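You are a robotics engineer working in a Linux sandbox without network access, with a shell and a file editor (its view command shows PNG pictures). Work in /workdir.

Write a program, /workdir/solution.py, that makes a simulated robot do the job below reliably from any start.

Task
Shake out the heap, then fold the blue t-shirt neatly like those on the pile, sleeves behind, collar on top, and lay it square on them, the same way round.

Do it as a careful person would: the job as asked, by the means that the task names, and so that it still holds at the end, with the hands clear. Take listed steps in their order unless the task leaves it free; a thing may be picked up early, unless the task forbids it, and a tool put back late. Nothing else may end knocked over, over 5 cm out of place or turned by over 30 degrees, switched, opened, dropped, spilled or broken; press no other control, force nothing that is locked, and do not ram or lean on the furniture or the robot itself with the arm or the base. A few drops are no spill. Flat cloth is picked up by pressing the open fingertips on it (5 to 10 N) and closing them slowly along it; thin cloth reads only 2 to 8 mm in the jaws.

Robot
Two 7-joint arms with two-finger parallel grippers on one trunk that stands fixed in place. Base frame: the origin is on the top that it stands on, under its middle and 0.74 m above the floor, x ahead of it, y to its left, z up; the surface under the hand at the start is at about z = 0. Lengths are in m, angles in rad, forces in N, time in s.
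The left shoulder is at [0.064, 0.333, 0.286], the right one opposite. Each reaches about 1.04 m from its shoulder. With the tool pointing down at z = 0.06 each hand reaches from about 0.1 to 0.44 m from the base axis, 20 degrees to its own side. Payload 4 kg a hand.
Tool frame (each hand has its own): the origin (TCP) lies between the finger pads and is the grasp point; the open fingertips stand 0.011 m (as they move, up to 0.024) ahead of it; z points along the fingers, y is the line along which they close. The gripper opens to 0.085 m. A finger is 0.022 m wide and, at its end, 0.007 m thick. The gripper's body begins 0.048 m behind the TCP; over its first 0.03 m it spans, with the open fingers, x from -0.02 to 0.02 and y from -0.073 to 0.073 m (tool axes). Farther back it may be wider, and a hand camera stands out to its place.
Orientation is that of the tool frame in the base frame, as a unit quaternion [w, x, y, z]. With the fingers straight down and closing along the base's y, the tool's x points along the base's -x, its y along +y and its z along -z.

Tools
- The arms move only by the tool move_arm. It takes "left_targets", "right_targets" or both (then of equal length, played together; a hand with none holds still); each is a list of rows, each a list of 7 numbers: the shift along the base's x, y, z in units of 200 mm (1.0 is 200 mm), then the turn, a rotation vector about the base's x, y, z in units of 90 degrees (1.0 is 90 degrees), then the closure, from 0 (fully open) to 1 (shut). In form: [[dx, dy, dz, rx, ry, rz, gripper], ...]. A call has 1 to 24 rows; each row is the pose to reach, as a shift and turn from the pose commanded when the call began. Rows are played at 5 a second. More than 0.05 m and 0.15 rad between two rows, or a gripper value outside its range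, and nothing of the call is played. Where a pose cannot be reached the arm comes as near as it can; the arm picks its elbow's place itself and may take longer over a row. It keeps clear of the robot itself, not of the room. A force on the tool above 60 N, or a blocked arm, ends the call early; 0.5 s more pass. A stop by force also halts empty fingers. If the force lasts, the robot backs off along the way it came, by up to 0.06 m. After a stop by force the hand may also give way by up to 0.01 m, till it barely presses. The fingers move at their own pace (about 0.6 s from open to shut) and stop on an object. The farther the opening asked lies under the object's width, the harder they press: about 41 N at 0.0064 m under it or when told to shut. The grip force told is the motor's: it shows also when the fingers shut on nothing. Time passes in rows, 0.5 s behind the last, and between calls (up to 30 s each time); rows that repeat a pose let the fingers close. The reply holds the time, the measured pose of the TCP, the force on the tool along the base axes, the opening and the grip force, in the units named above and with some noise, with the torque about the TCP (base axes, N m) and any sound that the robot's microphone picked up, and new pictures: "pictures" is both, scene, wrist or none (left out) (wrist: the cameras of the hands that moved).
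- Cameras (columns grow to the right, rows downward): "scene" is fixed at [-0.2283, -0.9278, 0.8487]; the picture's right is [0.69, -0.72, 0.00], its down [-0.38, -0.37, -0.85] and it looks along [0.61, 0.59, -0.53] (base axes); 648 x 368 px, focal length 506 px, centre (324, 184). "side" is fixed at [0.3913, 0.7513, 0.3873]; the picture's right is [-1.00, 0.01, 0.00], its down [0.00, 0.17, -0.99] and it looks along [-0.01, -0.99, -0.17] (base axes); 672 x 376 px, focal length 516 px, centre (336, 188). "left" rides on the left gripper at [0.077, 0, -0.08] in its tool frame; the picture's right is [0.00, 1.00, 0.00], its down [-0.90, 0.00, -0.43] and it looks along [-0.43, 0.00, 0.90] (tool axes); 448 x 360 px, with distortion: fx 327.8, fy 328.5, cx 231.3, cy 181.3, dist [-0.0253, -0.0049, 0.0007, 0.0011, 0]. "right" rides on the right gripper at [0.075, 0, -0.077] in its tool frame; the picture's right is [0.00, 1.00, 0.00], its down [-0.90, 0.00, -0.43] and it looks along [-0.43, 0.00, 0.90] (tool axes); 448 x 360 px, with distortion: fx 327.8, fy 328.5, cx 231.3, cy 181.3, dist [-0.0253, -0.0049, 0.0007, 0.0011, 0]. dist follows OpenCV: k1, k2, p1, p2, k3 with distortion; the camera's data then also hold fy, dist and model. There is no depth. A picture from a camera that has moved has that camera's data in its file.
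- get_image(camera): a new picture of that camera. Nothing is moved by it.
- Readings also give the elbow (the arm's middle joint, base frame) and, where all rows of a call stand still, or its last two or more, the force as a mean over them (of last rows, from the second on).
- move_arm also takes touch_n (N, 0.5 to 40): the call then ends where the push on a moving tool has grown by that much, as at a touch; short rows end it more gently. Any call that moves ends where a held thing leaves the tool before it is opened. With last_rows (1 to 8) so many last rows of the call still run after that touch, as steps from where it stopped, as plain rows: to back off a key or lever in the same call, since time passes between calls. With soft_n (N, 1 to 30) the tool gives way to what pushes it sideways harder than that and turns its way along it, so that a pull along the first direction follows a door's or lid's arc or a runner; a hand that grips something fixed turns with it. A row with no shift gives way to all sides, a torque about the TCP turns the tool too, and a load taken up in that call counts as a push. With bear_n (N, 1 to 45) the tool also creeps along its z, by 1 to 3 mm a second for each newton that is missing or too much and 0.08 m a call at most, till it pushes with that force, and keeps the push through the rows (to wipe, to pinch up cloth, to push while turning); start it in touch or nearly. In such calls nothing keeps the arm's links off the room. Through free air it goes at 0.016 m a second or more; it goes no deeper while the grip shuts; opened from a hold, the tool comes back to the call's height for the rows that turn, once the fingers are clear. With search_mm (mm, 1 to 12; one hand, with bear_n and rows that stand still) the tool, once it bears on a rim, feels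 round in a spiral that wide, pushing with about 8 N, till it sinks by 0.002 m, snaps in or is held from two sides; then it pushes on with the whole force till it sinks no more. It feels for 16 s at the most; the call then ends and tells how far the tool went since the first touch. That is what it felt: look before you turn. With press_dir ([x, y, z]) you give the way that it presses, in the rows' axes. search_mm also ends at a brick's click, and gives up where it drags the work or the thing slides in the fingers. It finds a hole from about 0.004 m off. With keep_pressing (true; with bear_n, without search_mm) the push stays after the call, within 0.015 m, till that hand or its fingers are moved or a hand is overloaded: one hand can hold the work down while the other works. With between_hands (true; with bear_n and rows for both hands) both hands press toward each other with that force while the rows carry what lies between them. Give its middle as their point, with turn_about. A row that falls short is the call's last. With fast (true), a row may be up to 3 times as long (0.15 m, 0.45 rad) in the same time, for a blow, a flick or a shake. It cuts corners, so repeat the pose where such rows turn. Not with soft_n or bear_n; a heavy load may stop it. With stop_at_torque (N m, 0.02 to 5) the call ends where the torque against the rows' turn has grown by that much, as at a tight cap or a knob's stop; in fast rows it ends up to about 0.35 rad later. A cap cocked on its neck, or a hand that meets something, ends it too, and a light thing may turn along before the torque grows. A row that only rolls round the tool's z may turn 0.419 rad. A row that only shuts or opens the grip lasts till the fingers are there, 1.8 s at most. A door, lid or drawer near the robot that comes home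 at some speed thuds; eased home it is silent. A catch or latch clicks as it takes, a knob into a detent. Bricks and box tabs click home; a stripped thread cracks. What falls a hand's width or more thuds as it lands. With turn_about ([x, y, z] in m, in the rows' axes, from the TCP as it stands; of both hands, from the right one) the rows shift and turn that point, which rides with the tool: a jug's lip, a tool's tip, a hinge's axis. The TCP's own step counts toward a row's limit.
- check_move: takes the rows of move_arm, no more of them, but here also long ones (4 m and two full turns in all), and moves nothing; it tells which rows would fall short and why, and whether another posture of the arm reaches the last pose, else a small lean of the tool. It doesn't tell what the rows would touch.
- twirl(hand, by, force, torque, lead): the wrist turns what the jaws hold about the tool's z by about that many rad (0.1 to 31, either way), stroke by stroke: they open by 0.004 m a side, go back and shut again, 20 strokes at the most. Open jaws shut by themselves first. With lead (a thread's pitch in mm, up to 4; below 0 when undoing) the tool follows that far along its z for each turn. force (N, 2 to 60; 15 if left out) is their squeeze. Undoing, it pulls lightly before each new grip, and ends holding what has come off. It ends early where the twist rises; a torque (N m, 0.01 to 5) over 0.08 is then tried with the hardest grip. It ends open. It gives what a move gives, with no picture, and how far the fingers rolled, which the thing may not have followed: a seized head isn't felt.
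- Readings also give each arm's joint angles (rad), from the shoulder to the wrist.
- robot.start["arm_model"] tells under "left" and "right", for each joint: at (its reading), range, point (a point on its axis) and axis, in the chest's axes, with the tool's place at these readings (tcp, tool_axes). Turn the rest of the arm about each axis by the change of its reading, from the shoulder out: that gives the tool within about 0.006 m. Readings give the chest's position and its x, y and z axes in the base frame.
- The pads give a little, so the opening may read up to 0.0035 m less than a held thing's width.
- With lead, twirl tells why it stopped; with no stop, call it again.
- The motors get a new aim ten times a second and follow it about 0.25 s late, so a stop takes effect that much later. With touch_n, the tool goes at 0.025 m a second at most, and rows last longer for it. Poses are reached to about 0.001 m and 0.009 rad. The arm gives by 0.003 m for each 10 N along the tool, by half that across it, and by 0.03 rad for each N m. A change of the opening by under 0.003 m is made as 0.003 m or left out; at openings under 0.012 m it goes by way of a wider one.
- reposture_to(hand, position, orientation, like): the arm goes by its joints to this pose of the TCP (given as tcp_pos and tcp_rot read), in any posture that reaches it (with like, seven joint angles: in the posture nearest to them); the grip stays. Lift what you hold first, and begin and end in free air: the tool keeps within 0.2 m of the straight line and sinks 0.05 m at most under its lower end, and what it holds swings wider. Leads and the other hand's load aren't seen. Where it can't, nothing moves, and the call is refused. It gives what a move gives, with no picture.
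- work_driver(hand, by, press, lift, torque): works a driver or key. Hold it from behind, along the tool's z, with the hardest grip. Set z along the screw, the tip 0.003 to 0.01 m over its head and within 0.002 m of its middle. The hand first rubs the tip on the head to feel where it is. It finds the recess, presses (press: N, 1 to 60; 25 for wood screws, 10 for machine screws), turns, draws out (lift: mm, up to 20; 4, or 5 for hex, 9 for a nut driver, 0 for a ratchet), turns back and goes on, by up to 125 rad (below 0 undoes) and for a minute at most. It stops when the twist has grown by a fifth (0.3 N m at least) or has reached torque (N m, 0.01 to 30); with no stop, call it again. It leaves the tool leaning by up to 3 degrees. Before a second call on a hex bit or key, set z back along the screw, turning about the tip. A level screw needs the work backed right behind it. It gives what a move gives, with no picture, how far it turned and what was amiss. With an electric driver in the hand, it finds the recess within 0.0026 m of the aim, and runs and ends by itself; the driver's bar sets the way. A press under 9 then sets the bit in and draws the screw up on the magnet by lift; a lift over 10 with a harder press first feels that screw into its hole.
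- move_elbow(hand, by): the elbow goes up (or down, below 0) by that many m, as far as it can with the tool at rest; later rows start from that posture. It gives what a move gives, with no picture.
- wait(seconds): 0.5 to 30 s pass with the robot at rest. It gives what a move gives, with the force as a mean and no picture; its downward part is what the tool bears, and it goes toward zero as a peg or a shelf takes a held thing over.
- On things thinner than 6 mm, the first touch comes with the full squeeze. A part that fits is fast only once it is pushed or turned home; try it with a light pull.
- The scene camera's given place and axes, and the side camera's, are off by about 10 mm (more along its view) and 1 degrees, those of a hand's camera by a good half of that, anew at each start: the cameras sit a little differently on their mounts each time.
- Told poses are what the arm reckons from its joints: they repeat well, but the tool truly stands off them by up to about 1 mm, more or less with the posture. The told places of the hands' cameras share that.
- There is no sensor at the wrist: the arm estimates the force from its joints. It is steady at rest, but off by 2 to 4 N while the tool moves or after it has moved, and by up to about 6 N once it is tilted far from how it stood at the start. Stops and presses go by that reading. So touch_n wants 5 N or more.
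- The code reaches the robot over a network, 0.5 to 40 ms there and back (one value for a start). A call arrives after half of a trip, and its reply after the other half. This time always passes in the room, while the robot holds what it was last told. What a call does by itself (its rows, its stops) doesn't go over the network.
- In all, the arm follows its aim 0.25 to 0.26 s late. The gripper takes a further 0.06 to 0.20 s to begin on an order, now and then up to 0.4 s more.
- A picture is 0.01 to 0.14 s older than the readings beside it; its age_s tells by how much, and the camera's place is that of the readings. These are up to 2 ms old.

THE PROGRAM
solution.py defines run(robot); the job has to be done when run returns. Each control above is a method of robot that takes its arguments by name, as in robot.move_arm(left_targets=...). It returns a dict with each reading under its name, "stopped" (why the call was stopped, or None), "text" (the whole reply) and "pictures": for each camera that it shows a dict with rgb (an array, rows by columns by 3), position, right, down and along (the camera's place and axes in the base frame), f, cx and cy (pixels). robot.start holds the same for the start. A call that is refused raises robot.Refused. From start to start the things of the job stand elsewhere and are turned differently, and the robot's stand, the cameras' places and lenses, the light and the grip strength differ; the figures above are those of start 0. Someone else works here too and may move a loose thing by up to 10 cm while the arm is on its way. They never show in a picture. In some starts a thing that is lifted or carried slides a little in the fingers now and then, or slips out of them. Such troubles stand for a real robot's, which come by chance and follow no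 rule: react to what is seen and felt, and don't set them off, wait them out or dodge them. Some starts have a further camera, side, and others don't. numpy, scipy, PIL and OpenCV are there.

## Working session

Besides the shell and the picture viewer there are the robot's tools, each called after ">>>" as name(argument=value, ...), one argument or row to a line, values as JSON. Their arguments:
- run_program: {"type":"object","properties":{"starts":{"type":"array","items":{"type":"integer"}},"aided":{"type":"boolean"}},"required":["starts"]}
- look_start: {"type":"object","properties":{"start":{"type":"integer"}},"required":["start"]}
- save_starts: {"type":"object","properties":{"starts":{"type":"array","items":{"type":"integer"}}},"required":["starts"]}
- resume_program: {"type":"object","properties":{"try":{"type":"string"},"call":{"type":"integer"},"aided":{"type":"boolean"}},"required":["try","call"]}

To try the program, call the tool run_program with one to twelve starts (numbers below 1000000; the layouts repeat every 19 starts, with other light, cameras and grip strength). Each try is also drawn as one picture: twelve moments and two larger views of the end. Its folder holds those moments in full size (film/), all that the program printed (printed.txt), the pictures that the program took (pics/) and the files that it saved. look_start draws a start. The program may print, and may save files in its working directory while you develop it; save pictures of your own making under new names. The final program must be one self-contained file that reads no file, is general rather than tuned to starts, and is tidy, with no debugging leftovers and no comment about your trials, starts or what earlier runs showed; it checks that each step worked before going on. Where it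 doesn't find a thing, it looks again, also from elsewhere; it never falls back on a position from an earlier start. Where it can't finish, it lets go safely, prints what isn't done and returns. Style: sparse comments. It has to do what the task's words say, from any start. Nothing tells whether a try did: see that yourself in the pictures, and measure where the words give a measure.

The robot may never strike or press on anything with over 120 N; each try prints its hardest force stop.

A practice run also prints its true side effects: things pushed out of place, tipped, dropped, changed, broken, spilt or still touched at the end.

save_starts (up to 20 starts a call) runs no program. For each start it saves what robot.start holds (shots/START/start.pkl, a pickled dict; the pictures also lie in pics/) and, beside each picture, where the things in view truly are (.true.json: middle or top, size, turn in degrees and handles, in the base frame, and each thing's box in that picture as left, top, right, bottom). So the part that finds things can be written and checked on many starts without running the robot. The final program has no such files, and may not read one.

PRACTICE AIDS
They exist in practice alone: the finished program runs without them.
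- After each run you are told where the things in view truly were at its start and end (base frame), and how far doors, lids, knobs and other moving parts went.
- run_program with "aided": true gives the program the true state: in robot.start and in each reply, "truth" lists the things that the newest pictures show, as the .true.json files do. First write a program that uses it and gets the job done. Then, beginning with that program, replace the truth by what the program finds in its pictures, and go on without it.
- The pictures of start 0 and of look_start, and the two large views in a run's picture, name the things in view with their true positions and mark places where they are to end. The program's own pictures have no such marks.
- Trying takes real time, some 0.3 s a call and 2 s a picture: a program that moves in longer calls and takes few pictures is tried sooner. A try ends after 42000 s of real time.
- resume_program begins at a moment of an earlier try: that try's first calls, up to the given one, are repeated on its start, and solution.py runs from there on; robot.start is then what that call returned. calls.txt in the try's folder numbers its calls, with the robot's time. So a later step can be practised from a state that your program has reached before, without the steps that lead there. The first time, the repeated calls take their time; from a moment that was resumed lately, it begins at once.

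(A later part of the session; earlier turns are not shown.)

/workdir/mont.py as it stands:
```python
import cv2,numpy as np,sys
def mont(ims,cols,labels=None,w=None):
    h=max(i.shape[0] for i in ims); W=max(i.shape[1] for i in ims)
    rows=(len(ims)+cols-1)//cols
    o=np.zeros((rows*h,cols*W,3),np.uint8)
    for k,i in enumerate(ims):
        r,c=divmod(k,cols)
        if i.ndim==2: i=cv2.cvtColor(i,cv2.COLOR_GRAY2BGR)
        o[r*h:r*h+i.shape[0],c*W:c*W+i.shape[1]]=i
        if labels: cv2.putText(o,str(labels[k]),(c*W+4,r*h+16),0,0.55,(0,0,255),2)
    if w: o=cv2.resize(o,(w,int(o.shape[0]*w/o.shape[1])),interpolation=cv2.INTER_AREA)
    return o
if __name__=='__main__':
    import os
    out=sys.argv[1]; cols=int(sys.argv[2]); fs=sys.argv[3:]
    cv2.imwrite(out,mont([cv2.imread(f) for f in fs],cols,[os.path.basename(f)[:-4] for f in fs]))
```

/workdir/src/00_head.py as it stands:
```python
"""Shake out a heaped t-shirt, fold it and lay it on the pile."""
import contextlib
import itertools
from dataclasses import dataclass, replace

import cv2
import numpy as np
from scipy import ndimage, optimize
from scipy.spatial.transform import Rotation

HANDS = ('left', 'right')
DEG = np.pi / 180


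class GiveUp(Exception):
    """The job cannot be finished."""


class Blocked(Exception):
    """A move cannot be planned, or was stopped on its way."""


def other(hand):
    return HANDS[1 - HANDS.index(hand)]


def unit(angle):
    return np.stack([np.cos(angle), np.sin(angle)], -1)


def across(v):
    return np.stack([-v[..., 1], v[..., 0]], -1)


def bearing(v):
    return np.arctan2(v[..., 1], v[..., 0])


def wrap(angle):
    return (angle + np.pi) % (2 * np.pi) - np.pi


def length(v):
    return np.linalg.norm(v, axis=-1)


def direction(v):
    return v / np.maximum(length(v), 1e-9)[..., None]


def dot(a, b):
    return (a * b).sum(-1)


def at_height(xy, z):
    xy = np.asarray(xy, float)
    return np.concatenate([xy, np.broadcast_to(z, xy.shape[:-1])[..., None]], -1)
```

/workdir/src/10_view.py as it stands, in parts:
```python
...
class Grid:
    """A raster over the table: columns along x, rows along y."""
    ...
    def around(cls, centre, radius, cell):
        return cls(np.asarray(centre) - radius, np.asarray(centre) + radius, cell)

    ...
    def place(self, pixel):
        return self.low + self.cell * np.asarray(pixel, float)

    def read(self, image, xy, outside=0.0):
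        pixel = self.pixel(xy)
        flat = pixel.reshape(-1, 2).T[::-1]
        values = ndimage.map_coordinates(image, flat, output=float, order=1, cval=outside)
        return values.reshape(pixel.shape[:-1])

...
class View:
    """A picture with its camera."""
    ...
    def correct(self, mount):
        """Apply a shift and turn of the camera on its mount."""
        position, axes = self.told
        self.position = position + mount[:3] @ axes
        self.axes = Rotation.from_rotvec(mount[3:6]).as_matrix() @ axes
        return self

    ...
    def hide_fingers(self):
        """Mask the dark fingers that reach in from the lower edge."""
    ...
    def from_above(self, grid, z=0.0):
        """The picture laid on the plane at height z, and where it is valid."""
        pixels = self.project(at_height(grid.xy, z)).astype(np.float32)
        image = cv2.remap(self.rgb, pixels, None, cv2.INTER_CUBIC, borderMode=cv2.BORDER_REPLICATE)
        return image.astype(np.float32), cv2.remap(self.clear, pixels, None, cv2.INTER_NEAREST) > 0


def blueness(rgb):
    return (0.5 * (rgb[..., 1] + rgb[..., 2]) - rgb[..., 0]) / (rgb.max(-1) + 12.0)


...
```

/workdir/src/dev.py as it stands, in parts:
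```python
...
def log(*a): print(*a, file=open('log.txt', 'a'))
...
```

View /workdir/v/a.png

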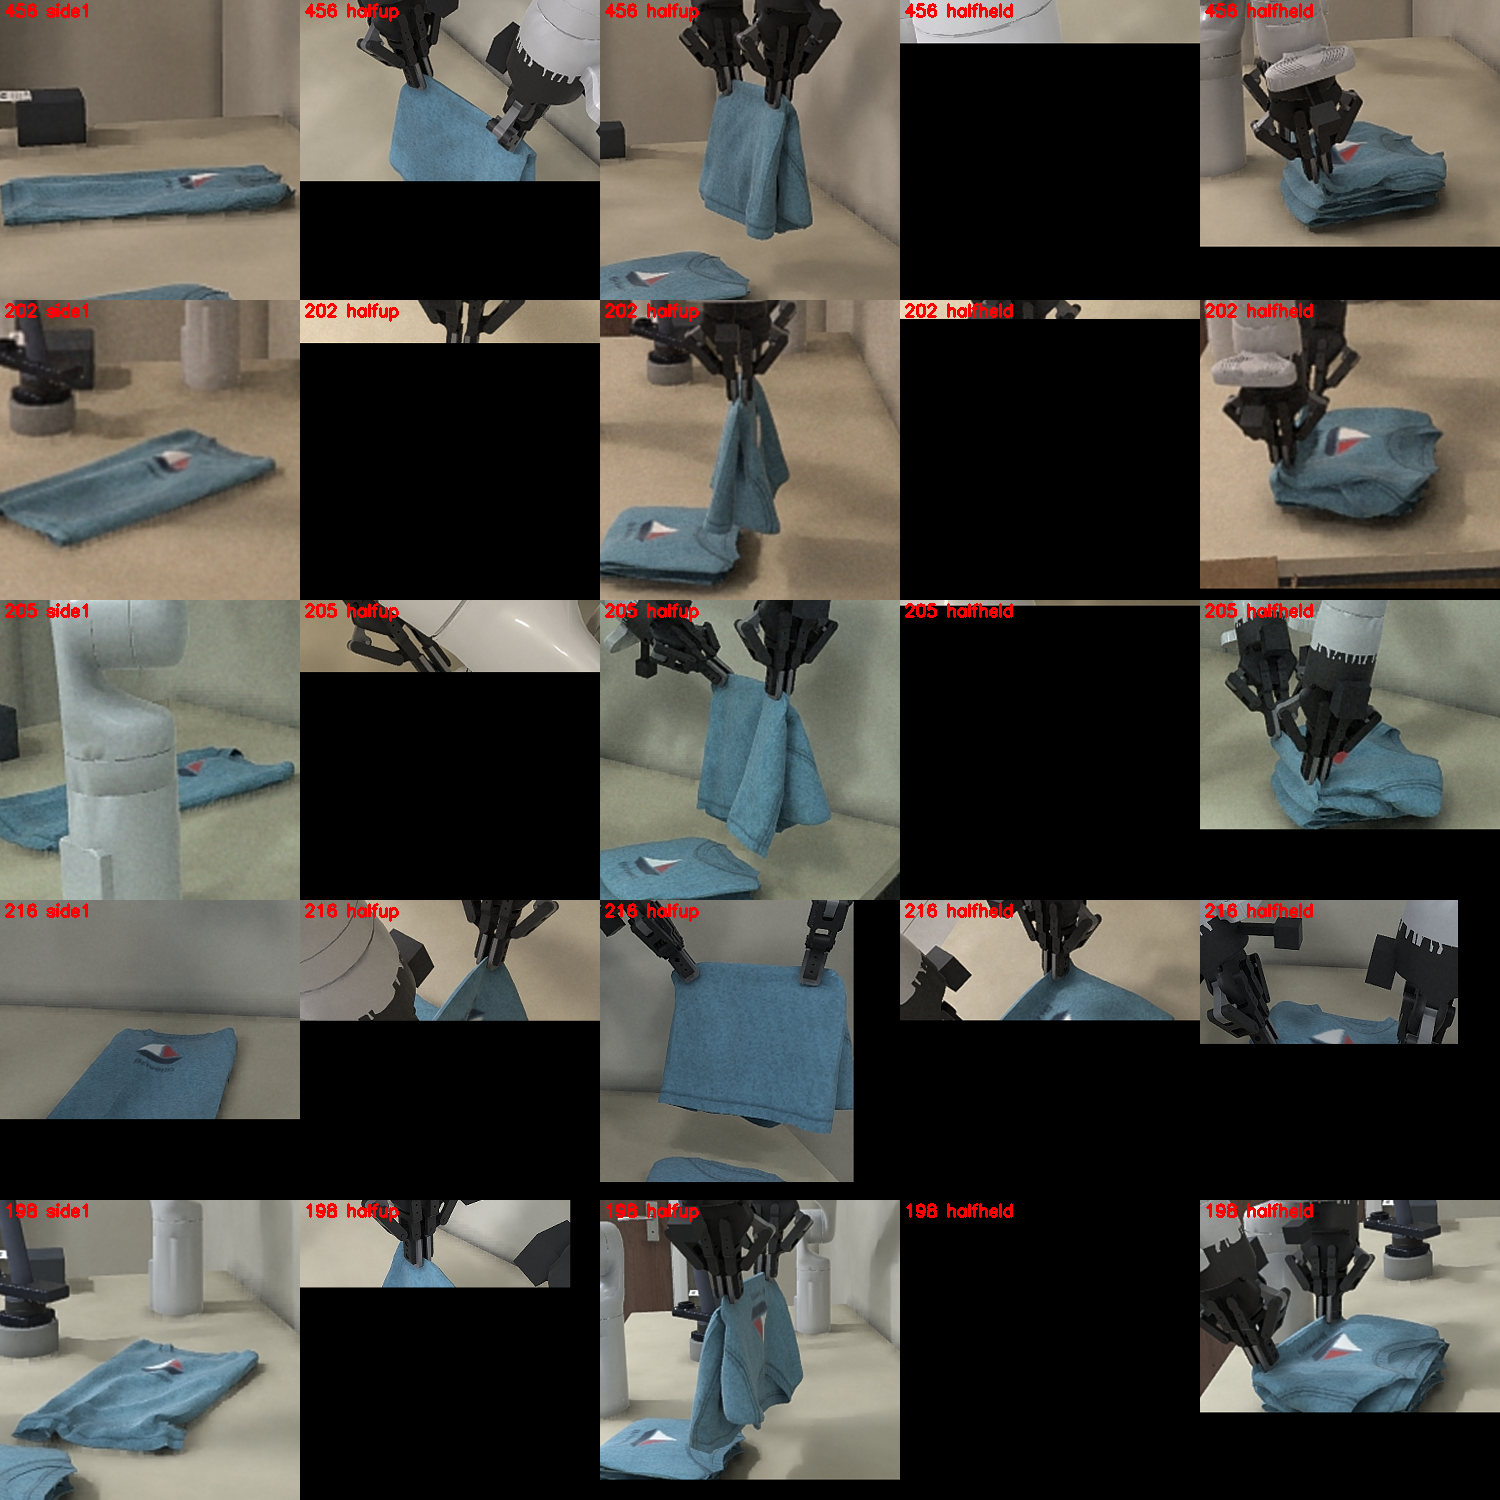

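```bash
cd /workdir && cat > src/15_cloth.py <<'E'
# ---------------------------------------------------------------- cloth in pictures

@dataclass
class Frame:
    """Coordinates on the table: v runs along the axis, toward the collar, and u to its left."""
    origin: np.ndarray
    axis: np.ndarray

    def at(self, u, v):
        return self.origin + np.multiply.outer(u, across(self.axis)) + np.multiply.outer(v, self.axis)

    def local(self, xy):
        return (xy - self.origin) @ np.array([across(self.axis), self.axis]).T

    def moved(self, u, v, turn=0.0):
        return Frame(self.at(u, v), unit(bearing(self.axis) + turn))


def detail(image):
    shade = np.log(image.mean(-1) + 8)
    return cv2.GaussianBlur(shade, (0, 0), 0.7) - cv2.GaussianBlur(shade, (0, 0), 7)


def shrunk(mask, cells):
    kernel = cv2.getStructuringElement(cv2.MORPH_ELLIPSE, (2 * cells + 1,) * 2)
    return cv2.erode(mask.astype(np.uint8), kernel) > 0


def cloth_in(image, valid):
    blue = blueness(cv2.GaussianBlur(image, (0, 0), 0.6))
    split = 0.12
    for _ in range(3):
        cloth, rest = blue[valid & (blue > split)], blue[valid & (blue <= split)]
        if min(len(cloth), len(rest)) > 200:
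            split = np.clip(0.55 * np.median(cloth) + 0.45 * np.median(rest), 0.05, 0.25)
    return valid & (blue > split)


def peak(scores):
    """The best score of a map and its place, to a part of a cell."""
    _, best, _, (x, y) = cv2.minMaxLoc(scores)
    if not (0 < x < scores.shape[1] - 1 and 0 < y < scores.shape[0] - 1):
        return -1.0, np.array([x, y], float)
    lines = scores[y, x - 1:x + 2], scores[y - 1:y + 2, x]
    return best, np.array([x, y]) + [0.5 * (a - c) / min(a - 2 * b + c, -1e-6) for a, b, c in lines]


class Spots:
    """Spots on the cloth that were found again in several pictures."""

    def __init__(self, views, centre, z, reach):
        self.views, grid, half = views, Grid.around(centre, 0.2, 0.0012), 13
        reach = int(reach / grid.cell)
        layers = [view.from_above(grid, z) for view in views]
        images = [detail(image) for image, _ in layers]
        inner = [shrunk(ndimage.binary_fill_holes(cloth_in(*layer)) & layer[1], half) for layer in layers]
        border = np.pad(np.ones(np.subtract(grid.shape, 2 * (half + reach + 1)), bool), half + reach + 1)
        first = np.argmax([mask.sum() for mask in inner])
        corners = cv2.goodFeaturesToTrack(images[first], 50, 0.01, 9, mask=(inner[first] & border).astype(np.uint8), blockSize=9)
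        corners = np.zeros((0, 2), int) if corners is None else corners[:, 0].astype(int)
        places, found = np.zeros((len(corners), len(views), 2)), np.zeros((len(corners), len(views)))
        for (k, (x, y)), (j, image) in itertools.product(enumerate(corners), enumerate(images)):
            patch, window = (picture[y - r:y + r + 1, x - r:x + r + 1] for picture, r in ((images[first], half), (image, half + reach)))
            scores = cv2.matchTemplate(window, patch, cv2.TM_CCOEFF_NORMED)
            score, shift = peak(scores)
            places[k, j] = shift - reach + (x, y)
            rival = cv2.circle(scores, tuple(shift.round().astype(int)), 4, -1.0, -1).max()
            found[k, j] = score > max(0.6, rival + 0.08) and inner[j][int(places[k, j, 1]), int(places[k, j, 0])]
        points = at_height(grid.place(places), z)[found.sum(1) > 1]
        self.found = found[found.sum(1) > 1]
        self.rays = np.stack([direction(points[:, j] - view.position) @ view.axes.T for j, view in enumerate(views)], 1)
        self.z = z

    def meet(self, mount):
        """Where the rays to each spot meet, and by how much each one misses."""
        origins = np.array([view.correct(mount).position for view in self.views])
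        rays = np.einsum('svi,vij->svj', self.rays, np.array([view.axes for view in self.views]))
        normal = self.found[..., None, None] * (np.eye(3) - rays[..., None] * rays[..., None, :])
        level = np.diag([0, 0, 1e-4])
        points = np.linalg.solve(normal.sum(1) + level, (normal @ origins[..., None]).sum(1) + level[:, 2:] * self.z)[..., 0]
        return points, (normal @ (points[:, None] - origins)[..., None])[..., 0]


def calibrate(bundles, mount):
    """The camera's shift and turn on its mount that make its pictures agree."""
    def misses(trial):
        parts = [spots.meet(trial)[1].ravel() / 0.0005 for spots in bundles]
        return np.concatenate([np.arcsinh(part) for part in parts] + [trial / ([0.002] * 3 + [0.004] * 3)])

    return optimize.least_squares(misses, mount, x_scale=0.005, diff_step=None, loss='soft_l1', max_nfev=30).x


class Shape:
    """The cloth that some pictures show, seen from above."""

    def __init__(self, views, grid, z):
        self.views, self.grid, self.z = views, grid, z
        self.seen, bare = np.zeros(grid.shape, bool), np.zeros(grid.shape, bool)
        for view in views:
            image, valid = view.from_above(grid, z)
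            self.seen |= valid
            bare |= valid & ~ndimage.binary_fill_holes(cloth_in(image, valid))
        self.mask = self.seen & ~bare

    def patches(self, least=0.008):
        labels, count = ndimage.label(~shrunk(~shrunk(self.mask, 1), 1))
        masks = [ndimage.binary_fill_holes(labels == k + 1) for k in range(count)]
        return sorted((mask for mask in masks if mask.sum() * self.grid.cell ** 2 > least), key=np.sum, reverse=True)
E
cat > t16.py <<'E'
import sys,pickle,time
exec(''.join(open('/workdir/src/'+f).read() for f in('00_head.py','10_view.py','15_cloth.py')))
from mont import mont
A=np.array; np.set_printoptions(precision=1,suppress=True,linewidth=200)
def load(r): return pickle.load(open(f'/workdir/runs/{r}/log.pkl','rb'))
def views(L,name): return [View(l['pic']).hide_fingers() for l in L if l['name']==name and l['cam']=='right']
def shirt(L,name): return [t for l in L if l['name']==name for t in l['truth'] or [] if t['name']=='blue t-shirt'][0]
def pile(L):
    p=max([t for l in L for t in l['truth'] or [] if t['name']=='folded blue t-shirt'][:4],key=lambda t:t['centre'][2]); return Frame(A(p['centre'][:2]),unit((p['yaw']+90)*DEG))
R=['012_start%d'%s for s in (456,210,251,195,216,198,200,202,205,208,475,494)]
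if __name__=='__main__':
  out={}
  for r in R:
    L=load(r); P=pile(L); m=np.zeros(6); B=[]; print(r); t=time.time()
    for name,z,reach in(('pile',.038,.03),('heap',.04,.015),('s1',.006,.01),('s2',.006,.01)):
        V=[v.correct(m) for v in views(L,name)]; c=P.origin if name=='pile' else A(shirt(L,name)['centre'][:2])
        S=Spots(V,c,z,reach); B.append(S); m=calibrate(B,m); pts,miss=S.meet(m)
        print('  ',name,S.found.sum(0),'mount',m[:3]*1e3,m[3:]/DEG,'miss %.2f'%(np.median(length(miss)[S.found>0])*1e3),'z',np.percentile(pts[:,2],[20,50,80])*1e3,'base %.2f'%max(length(a.position[:2]-V[0].position[:2]) for a in V),'pile z %.1f'%(np.median(B[0].meet(m)[0][:,2])*1e3))
    out[r]=m; print('   %.1fs'%(time.time()-t))
  pickle.dump(out,open('mounts.pkl','wb'))
E
python3 t16.py
```

```text
012_start456
   pile [48. 47. 45.] mount [-2.7  1.1 -0. ] [ 0.4 -0.3 -0. ] miss 0.15 z [24.2 27.2 29.1] base 0.03 pile z 27.2
   heap [22. 22.] mount [-3.2 -0.8  0.2] [ 0.7 -0.4  0. ] miss 1.36 z [-15.6  44.1  57.3] base 0.03 pile z 25.1
   s1 [48. 48.] mount [-1.5 -0.7 -0.1] [ 0.7 -0.1  0.1] miss 0.11 z [ 8.6 10.7 22.5] base 0.15 pile z 25.1
   s2 [47. 47.] mount [-1.1 -0.1  2.2] [ 0.5 -0.1  0.1] miss 0.59 z [-3.3 -2.6  1.3] base 0.15 pile z 20.4
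   0.6s
012_start210
   pile [44. 43. 43.] mount [-0.5  0.1 -3.1] [ 0.  -0.2 -0. ] miss 0.19 z [34.5 37.3 40. ] base 0.12 pile z 37.3
   heap [15. 15.] mount [-0.4 -0.1 -2.6] [ 0.  -0.1 -0. ] miss 0.32 z [48.5 50.5 71.1] base 0.04 pile z 37.3
   s1 [43. 43.] mount [ 0.1 -0.3 -2.7] [ 0.1 -0.1 -0. ] miss 0.54 z [ 2.3  4.3 21.2] base 0.16 pile z 37.6
   s2 [48. 48.] mount [ 0.3 -1.3 -2. ] [ 0.2 -0.  -0.1] miss 0.97 z [40.1 44.8 53.8] base 0.05 pile z 37.5
   0.6s
012_start251
   pile [47. 46. 46.] mount [-1.6 -5.2 -0.9] [-0.4  0.   0. ] miss 0.49 z [51.8 53.5 55.3] base 0.04 pile z 53.5
   heap [19. 19.] mount [-1.  -5.2 -1.1] [-0.3  0.1  0. ] miss 0.60 z [57.4 69.2 75.5] base 0.04 pile z 54.6
   s1 [35. 35.] mount [ 0.7 -7.4 -1.3] [0.  0.4 0. ] miss 1.36 z [ 7.1 19.6 26.9] base 0.06 pile z 50.8
   s2 [28. 28.] mount [ 0.7 -6.8 -0.3] [-0.1  0.4  0. ] miss 0.16 z [13.  14.2 16.9] base 0.16 pile z 49.3
   0.6s
012_start195
   pile [44. 44. 42.] mount [ 8.2 -3.8 -2.4] [ 0.5 -0.4  0. ] miss 0.22 z [34.  36.1 38.6] base 0.13 pile z 36.1
   heap [7. 7.] mount [ 9.2 -3.5 -3. ] [ 0.4 -0.2  0. ] miss 0.33 z [46.2 55.3 98.1] base 0.04 pile z 37.6
   s1 [47. 47.] mount [ 8.8 -3.5 -2.3] [ 0.4 -0.2  0. ] miss 0.15 z [ 4.   6.1 20.6] base 0.16 pile z 37.2
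   s2 [46. 46.] mount [ 8.9 -3.2 -1.6] [ 0.4 -0.2  0.1] miss 0.42 z [ 8.8 15.3 23.7] base 0.05 pile z 37.1
   0.6s
012_start216
   pile [47. 46. 47.] mount [ 2.9 -6.8 -0.4] [ 0.1 -0.1  0. ] miss 0.22 z [46.9 49.9 53.1] base 0.04 pile z 49.9
   heap [11. 11.] mount [ 2.9 -7.  -0.3] [ 0.1 -0.   0. ] miss 1.25 z [41.1 59.  94.1] base 0.04 pile z 49.9
   s1 [45. 45.] mount [ 3.7 -9.4  0.1] [ 0.5  0.1 -0. ] miss 1.42 z [10.4 14.8 22.5] base 0.06 pile z 46.3
   s2 [45. 45.] mount [  3.8 -11.1   0.4] [ 0.8  0.1 -0. ] miss 1.13 z [24.3 26.9 30.5] base 0.06 pile z 43.5
   0.5s
012_start198
   pile [42. 40. 41.] mount [ 4.6  0.6 -0.1] [ 0.5 -0.1  0. ] miss 0.13 z [32.9 34.8 36.3] base 0.12 pile z 34.8
   heap [12. 12.] mount [ 6.1  0.8 -0.7] [0.5 0.2 0. ] miss 0.66 z [ 56.2  81.7 104.3] base 0.03 pile z 36.7
   s1 [45. 45.] mount [ 5.9  0.  -0.5] [ 0.6  0.2 -0. ] miss 0.39 z [-10.3  -3.9   0.2] base 0.05 pile z 36.5
   s2 [47. 47.] mount [ 5.9  0.1 -0.3] [ 0.6  0.2 -0. ] miss 0.41 z [-1.3 -0.6  1.9] base 0.15 pile z 36.5
   0.6s
012_start200
   pile [44. 41. 43.] mount [5.8 3.4 1.2] [ 0.  0. -0.] miss 0.19 z [34.4 36.4 37.3] base 0.12 pile z 36.4
   heap [20. 20.] mount [4.9 3.  2. ] [ 0.1 -0.2 -0.1] miss 0.50 z [31.5 43.7 81.2] base 0.03 pile z 35.2
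   s1 [45. 45.] mount [5.7 2.8 1.6] [ 0.1 -0.  -0.1] miss 0.22 z [ 1.5  3.9 15. ] base 0.15 pile z 36.0
   s2 [33. 33.] mount [5.6 2.3 1.8] [ 0.2 -0.  -0.1] miss 0.14 z [ 6.7 11.9 23.2] base 0.04 pile z 35.9
   0.6s
012_start202
   pile [47. 45. 45.] mount [5.6 4.1 0.8] [0.9 0.  0. ] miss 0.34 z [21.2 34.7 38.2] base 0.03 pile z 34.7
   heap [16. 16.] mount [5.5 3.9 0.9] [ 0.9 -0.   0. ] miss 0.45 z [50.2 65.5 97. ] base 0.03 pile z 35.1
   s1 [43. 43.] mount [6.5 0.4 1.1] [1.6 0.2 0.1] miss 2.07 z [-21.2  -8.4   9.6] base 0.04 pile z 37.4
   s2 [38. 38.] mount [6.4 0.7 1.4] [1.5 0.2 0.1] miss 0.30 z [22.9 23.9 27.4] base 0.15 pile z 37.0
   0.6s
012_start205
   pile [47. 46. 47.] mount [ 3.9 -1.2  0.1] [ 0.4 -0.7 -0. ] miss 0.35 z [23.2 29.6 32.4] base 0.03 pile z 29.6
   heap [16. 16.] mount [ 4.3 -2.   0.1] [ 0.5 -0.7 -0. ] miss 1.13 z [19.1 25.6 36. ] base 0.04 pile z 31.4
   s1 [47. 47.] mount [ 4.2 -1.8  0.2] [ 0.5 -0.7 -0. ] miss 0.13 z [10.2 13.3 28.6] base 0.16 pile z 31.0
   s2 [37. 37.] mount [ 4.6 -1.5  2.1] [ 0.4 -0.6  0.1] miss 0.84 z [10.2 10.9 12.8] base 0.15 pile z 26.4
   0.5s
012_start208
   pile [44. 44. 45.] mount [-2.2 -0.6 -0.4] [-0.6 -0.4  0.1] miss 0.18 z [33.5 35.1 36.4] base 0.10 pile z 35.1
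   heap [14. 14.] mount [-4.9 -4.  -1. ] [ 0.  -0.9  0. ] miss 1.34 z [22.6 64.6 76.1] base 0.04 pile z 37.8
   s1 [49. 49.] mount [-0.9 -4.  -1.1] [ 0.  -0.3  0.9] miss 0.21 z [ 1.6  3.3 15.6] base 0.16 pile z 36.9
   s2 [49. 49.] mount [-1.2 -5.  -0.9] [ 0.2 -0.3  1. ] miss 0.43 z [ 8.4  9.5 13.2] base 0.16 pile z 37.6
   0.5s
012_start475
   pile [46. 46. 46.] mount [ 0.7 -3.1 -0.1] [-0.2  0.5  0. ] miss 0.72 z [29.9 38.  41.4] base 0.04 pile z 38.0
   heap [14. 14.] mount [ 1.5 -3.9  0.1] [-0.1  0.6 -0. ] miss 1.44 z [42.4 70.1 81.8] base 0.04 pile z 39.3
   s1 [42. 42.] mount [-1.1 -3.9  0.3] [-0.1  0.2 -0. ] miss 0.19 z [25.  25.8 32.2] base 0.16 pile z 35.8
   s2 [50. 50.] mount [ 0.2 -6.7 28.2] [-0.4  0.4  0. ] miss 0.33 z [3.2 4.8 7.6] base 0.15 pile z 0.7
   0.6s
012_start494
   pile [44. 44. 44.] mount [ 5.2 -5.4  0.1] [-0.   0.1  0. ] miss 0.51 z [36.5 40.2 44.1] base 0.04 pile z 40.2
   heap [20. 20.] mount [ 5.2 -5.9  0.2] [ 0.1  0.2 -0. ] miss 0.79 z [ 59.   83.2 101.2] base 0.04 pile z 39.1
   s1 [46. 46.] mount [ 4.1 -6.6  1.1] [ 0.1 -0.1  0. ] miss 0.58 z [20.5 25.8 32.5] base 0.16 pile z 37.2
   s2 [42. 42.] mount [ 4.  -6.8  2.6] [ 0.1 -0.1  0. ] miss 0.53 z [10.2 10.9 13.3] base 0.16 pile z 34.5
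   0.6s
```

```bash
cd /workdir && python3 - <<'E'
s=open('src/15_cloth.py').read()
a=s.index('    def meet(self'); b=s.index('class Shape')
s=s[:a]+'''    def meet(self, mount):
        """Where the rays to each spot meet, and by how much they miss it and it misses the likely height."""
        origins = np.array([view.correct(mount).position for view in self.views])
        rays = np.einsum('svi,vij->svj', self.rays, np.array([view.axes for view in self.views]))
        normal = self.found[..., None, None] * (np.eye(3) - rays[..., None] * rays[..., None, :])
        level = np.diag([0, 0, self.trust ** 2])
        points = np.linalg.solve(normal.sum(1) + level, (normal @ origins[..., None]).sum(1) + level[:, 2:] * self.z)
        misses = normal @ (points[:, None] - origins[..., None])
        return points[..., 0], np.append(misses, self.trust * (points[:, 2] - self.z))


def calibrate(bundles, mount):
    """The camera's shift and turn on its mount that make its pictures agree."""
    def misses(trial):
        parts = [np.arcsinh(spots.meet(trial)[1] / 0.0012) / np.sqrt(len(spots.found) + 10) for spots in bundles]
        return np.concatenate(parts + [trial / ([0.005] * 3 + [0.01] * 3)])

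    return optimize.least_squares(misses, mount, x_scale=0.005, max_nfev=30).x


'''+s[b:]
s=s.replace("def __init__(self, views, centre, z, reach):\n        self.views, grid, half = views,","def __init__(self, views, centre, z, doubt, reach):\n        self.views, self.z, self.trust = views, z, 0.0012 / doubt\n        grid, half =").replace("        self.z = z\n\n    def meet","\n    def meet")
open('src/15_cloth.py','w').write(s)
s=open('t16.py').read()
s=s.replace("for name,z,reach in(('pile',.038,.03),('heap',.04,.015),('s1',.006,.01),('s2',.006,.01))","for name,z,doubt,reach in(('pile',.036,.03,.03),('s1',.01,.006,.012),('s2',.008,.005,.012))").replace("Spots(V,c,z,reach)","Spots(V,c,z,doubt,reach)").replace("'miss %.2f'%(np.median(length(miss)[S.found>0])*1e3),","'miss %.2f'%(np.sqrt(np.mean(miss**2))*1e3),'at .45',((m[:2]+.45*A([-m[4],m[3]]))*1e3),")
open('t16.py','w').write(s)
E
python3 t16.py | grep -v "s$" | cut -c1-170 | sed 's/\[[0-9. ]*\] mount//' ; cat > t17.py <<'E'
from t16 import *
M=pickle.load(open('mounts.pkl','rb'))
ims=[]
def inframe(r,L,name,F,z,lo,hi):
    g=Grid(lo,hi,.001); g.xy=F.at(-g.xy[...,0],g.xy[...,1]); S=Shape([v.correct(M[r]) for v in views(L,name)],g,z); return S.mask
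acc=0;acc2=0
for r in R:
    L=load(r); acc=acc+inframe(r,L,'pile',pile(L),.03,(-.15,-.25),(.15,.25))*1.
    if r[-3:] in('208','216','475','494'):
        t=shirt(L,'s2'); C=A(t['own_corners'])[:,:2]; o=C[:2].mean(0); F=Frame(o,direction(A(t['neck'][:2])-o)); acc2=acc2+inframe(r,L,'s2',F,.005,(-.25,-.05),(.25,.45))*1.
acc/=12; acc2/=4
cv2.imwrite('v/a.png',cv2.resize((np.hstack([acc,acc2])[::-1]*255).astype('u1'),None,fx=1.6,fy=1.6))
for a,lo in((acc,(-150,-250)),(acc2,(-250,-50))):
    c=max(cv2.findContours((a>.5).astype('u1'),cv2.RETR_EXTERNAL,cv2.CHAIN_APPROX_NONE)[0],key=len); print((cv2.approxPolyDP(c,2,True)[:,0]+lo).tolist())
E
python3 t17.py
```

```text
012_start456
   pile  [-0.7  2.3  0.2] [0.2 0.  0. ] miss 0.16 at .45 [-0.8  3.8] z [27.5 30.9 33.2] base 0.03 pile z 30.9
   s1  [-0.8  1.9  0.1] [ 0.3 -0.  -0. ] miss 0.39 at .45 [-0.7  4.2] z [ 5.8  6.6 12.5] base 0.15 pile z 34.6
   s2  [-0.8  1.7  0.1] [ 0.3 -0.  -0. ] miss 0.36 at .45 [-0.7  4.4] z [4.  4.7 6.5] base 0.15 pile z 36.6
012_start210
   pile  [ 0.2 -0.1 -0.1] [-0. -0. -0.] miss 0.17 at .45 [ 0.4 -0.1] z [34.8 38.1 41.1] base 0.12 pile z 38.1
   s1  [ 0.1 -0.2 -0.1] [ 0.  -0.1 -0. ] miss 0.52 at .45 [ 0.5 -0.1] z [ 5.3  6.  14.9] base 0.16 pile z 37.7
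   s2  [ 0.1 -0.3 -0.1] [ 0.  -0.1 -0. ] miss 0.21 at .45 [ 0.5 -0.1] z [ 9.3  9.5 10. ] base 0.05 pile z 37.9
012_start251
   pile  [-1.2 -4.7 -0.4] [-0.4  0.1  0. ] miss 0.36 at .45 [-1.7 -7.5] z [55.8 57.6 59.1] base 0.04 pile z 57.6
   s1  [-0.6 -4.6 -0.4] [-0.5  0.2  0. ] miss 0.36 at .45 [-2.2 -8.3] z [5.6 7.5 7.9] base 0.05 pile z 51.5
   s2  [-0.4 -4.6 -0.4] [-0.5  0.2  0. ] miss 0.23 at .45 [-2.3 -8.3] z [6.6 7.3 8.4] base 0.16 pile z 51.7
012_start195
   pile  [ 7.1 -1.1  0. ] [-0.  -0.5 -0. ] miss 0.27 at .45 [10.8 -1.2] z [34.6 39.  41.9] base 0.12 pile z 39.0
   s1  [ 7.3 -1.8 -0. ] [ 0.2 -0.4 -0. ] miss 0.43 at .45 [10.4 -0.6] z [ 4.7  5.4 12.7] base 0.15 pile z 40.9
   s2  [ 7.3 -1.9 -0. ] [ 0.2 -0.4 -0. ] miss 0.19 at .45 [10.4 -0.5] z [7.6 8.3 8.9] base 0.05 pile z 41.0
012_start216
   pile  [ 2.3 -4.5 -0.4] [-0.3 -0.1 -0. ] miss 0.28 at .45 [ 3.4 -6.7] z [51.7 54.  57.5] base 0.04 pile z 54.0
   s1  [ 2.3 -4.6 -0.4] [-0.2 -0.1 -0. ] miss 0.37 at .45 [ 3.4 -6.2] z [5.8 6.4 7.3] base 0.05 pile z 57.8
   s2  [ 2.4 -4.6 -0.4] [-0.2 -0.1 -0. ] miss 0.28 at .45 [ 3.3 -6.2] z [5.3 5.5 6. ] base 0.05 pile z 58.3
012_start198
   pile  [3.5 2.  0.3] [ 0.2 -0.2 -0. ] miss 0.15 at .45 [5.3 3.5] z [32.6 34.5 35.8] base 0.12 pile z 34.5
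   s1  [4.3 1.  0.2] [0.5 0.  0. ] miss 0.30 at .45 [4.1 4.6] z [8.1 8.6 8.9] base 0.04 pile z 39.1
   s2  [4.4 0.8 0.2] [0.5 0.1 0. ] miss 0.32 at .45 [4.  4.7] z [4.8 5.  6. ] base 0.15 pile z 39.8
012_start200
   pile  [4.1 2.7 0.4] [ 0.2 -0.3 -0. ] miss 0.17 at .45 [6.3 4. ] z [33.3 35.3 36.1] base 0.12 pile z 35.3
   s1  [4.6 2.6 0.4] [ 0.2 -0.1 -0. ] miss 0.48 at .45 [5.7 4.2] z [ 6.6  8.1 14.3] base 0.15 pile z 37.3
   s2  [4.6 2.7 0.4] [ 0.2 -0.1 -0. ] miss 0.16 at .45 [5.7 4.1] z [7.8 7.9 8.4] base 0.04 pile z 37.3
012_start202
   pile  [4.1 6.  0.8] [ 0.5 -0.3 -0. ] miss 0.28 at .45 [6.1 9.9] z [21.8 29.9 33.6] base 0.02 pile z 29.9
   s1  [4.3 4.5 0.5] [ 0.9 -0.2 -0. ] miss 0.47 at .45 [ 5.6 11.7] z [4.2 5.2 6.2] base 0.03 pile z 45.0
   s2  [4.4 4.6 0.5] [ 0.9 -0.2 -0. ] miss 0.29 at .45 [ 5.6 11.6] z [8.3 8.9 9.9] base 0.14 pile z 44.1
012_start205
   pile  [5.5 0.7 0.2] [ 0.1 -0.5 -0. ] miss 0.23 at .45 [9.1 1.5] z [29.3 33.3 36.3] base 0.03 pile z 33.3
   s1  [4.9 0.5 0.1] [ 0.1 -0.6 -0.1] miss 0.49 at .45 [9.4 1.6] z [ 6.   7.7 16. ] base 0.15 pile z 33.0
   s2  [4.8 0.3 0.1] [ 0.2 -0.6 -0.1] miss 0.36 at .45 [9.4 1.9] z [8.7 9.3 9.9] base 0.15 pile z 36.0
012_start208
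   pile  [ 0.  -2.6 -0.3] [-0.2 -0.   0. ] miss 0.20 at .45 [ 0.4 -4.3] z [34.  36.5 38.2] base 0.10 pile z 36.5
   s1  [-0.4 -3.4 -0.3] [-0.1 -0.1 -0. ] miss 0.43 at .45 [ 0.6 -3.8] z [ 5.7  6.4 12.9] base 0.16 pile z 37.5
   s2  [-0.7 -3.7 -0.3] [ 0.  -0.2 -0. ] miss 0.30 at .45 [ 0.7 -3.5] z [7.8 8.  9.5] base 0.15 pile z 37.9
012_start475
   pile  [-1.3 -3.2 -0.3] [-0.2  0.1  0. ] miss 0.40 at .45 [-2.  -5.2] z [31.5 35.9 39. ] base 0.04 pile z 35.9
   s1  [-0.6 -2.9 -0.2] [-0.5  0.3  0. ] miss 0.55 at .45 [-2.6 -6.6] z [10.9 11.4 17. ] base 0.16 pile z 21.1
   s2  [-0.3 -2.7 -0.1] [-0.5  0.3  0. ] miss 0.28 at .45 [-2.7 -6.9] z [6.4 7.2 8.2] base 0.15 pile z 17.6
012_start494
   pile  [ 3.2 -3.8 -0.3] [-0.3 -0.2 -0. ] miss 0.35 at .45 [ 4.8 -6. ] z [37.8 41.6 44.8] base 0.04 pile z 41.6
   s1  [ 3.8 -3.6 -0.2] [-0.3 -0.1 -0. ] miss 0.44 at .45 [ 4.3 -6.3] z [10.3 11.5 17. ] base 0.16 pile z 39.6
   s2  [ 3.9 -3.6 -0.2] [-0.3 -0.1 -0. ] miss 0.25 at .45 [ 4.3 -6.2] z [5.7 6.3 7.3] base 0.15 pile z 40.2
[[-71, -87], [-83, -74], [-80, -21], [-84, 61], [-79, 68], [-44, 93], [-10, 86], [17, 86], [46, 94], [56, 85], [70, 81], [81, 73], [86, 65], [86, -13], [82, -79], [79, -87], [58, -93], [25, -96], [-19, -96]]
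[[142, -1], [127, -4], [100, -1], [81, 5], [-8, 3], [-83, 6], [-102, 0], [-123, -1], [-140, 2], [-145, 25], [-143, 65], [-147, 224], [-171, 234], [-180, 244], [-178, 281], [-164, 319], [-155, 333], [-71, 369], [-48, 385], [-29, 374], [20, 375], [48, 384], [56, 376], [82, 367], [132, 341], [163, 329], [173, 320], [183, 303], [183, 282], [176, 261], [178, 243], [157, 229], [149, 227], [145, 214], [148, 79], [146, 12]]
```

View /workdir/v/a.png

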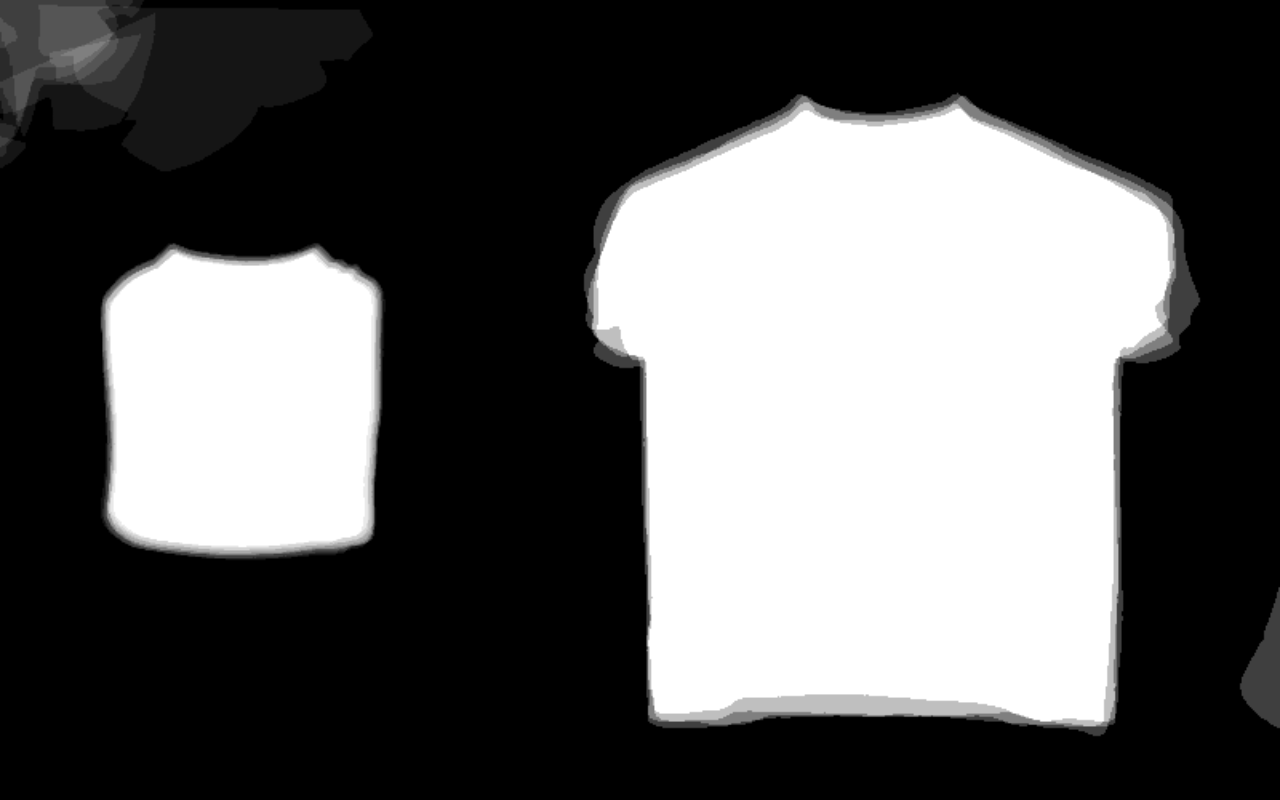

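```bash
cd /workdir && cat t6.py | head -30; python3 - <<'E'
import pickle,glob,json,cv2,numpy as np
from mont import mont
ims=[];lab=[]
for i in (6,18):
    for f in sorted(glob.glob(f'shots/{i}/pics/*.png')):
        im=cv2.imread(f); ims.append(cv2.resize(im,(480,300))); lab.append(f[6:])
    seen=set()
    for f in glob.glob(f'shots/{i}/pics/*.true.json'):
        T=json.load(open(f)); T=T if isinstance(T,list) else T.get('things',T)
        for t in T:
            k=(t['name'],tuple(t.get('centre',[])))
            if k not in seen: seen.add(k); print(i,t['name'],t.get('centre'),t.get('yaw'),t.get('size'),t.get('neck'))
cv2.imwrite('v/a.png',mont(ims,4,lab))
E
```

```text
import pickle,time,glob,json,sys
exec(''.join(open(f).read() for f in sorted(glob.glob('src/[0-3]*.py')))+open('e5.py').read())
np.set_printoptions(precision=2,suppress=True,linewidth=200)
W=pickle.load(open('walls.pkl','rb'))
def things(i):
    T={}
    for f in glob.glob(f'shots/{i}/pics/*.true.json'):
        j=json.load(open(f)); j=j if isinstance(j,list) else j.get('things',j)
        for t in j: T[t['name'],tuple(t['centre'])]=t
    return list(T.values())
def setup(i):
    s=pickle.load(open(f'shots/{i}/start.pkl','rb'))
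    class R: start=s
    b=Body(R); P=b.planner; P.wall=W[i]
    p=[t for t in things(i) if t['name'].startswith('folded')]
    p=max(p,key=lambda t:t['centre'][2]) if p else dict(centre=[-.14,-.38],yaw=-90)
    return b,P,(A(p['centre'][:2]),unit((p['yaw']+90)*DEG))
if __name__=='__main__':
  for i in map(int,sys.argv[1:]):
    b,P,pile=setup(i); t=time.time()
    r=best_places(P,pile)
    print(i,'%.0fs'%(time.time()-t),*['%.1f:%d°%s'%(c,bearing(F.axis)/DEG,F.at(0,LONG/2)) for c,F in r[:9]])
6 blue t-shirt [0.19, -0.191, 0.034] None None [0.294, -0.17, 0.009]
6 label feeder [-0.034, 0.52, 0.038] -90.0 [0.12, 0.118, 0.075] None
18 blue t-shirt [0.456, -0.262, 0.034] None None [0.557, -0.229, 0.009]
18 folded blue t-shirt [0.15, -0.515, 0.03] -70.0 [0.18, 0.199, 0.02] None
18 folded blue t-shirt [0.141, -0.509, 0.01] -73.0 [0.18, 0.199, 0.02] None
```

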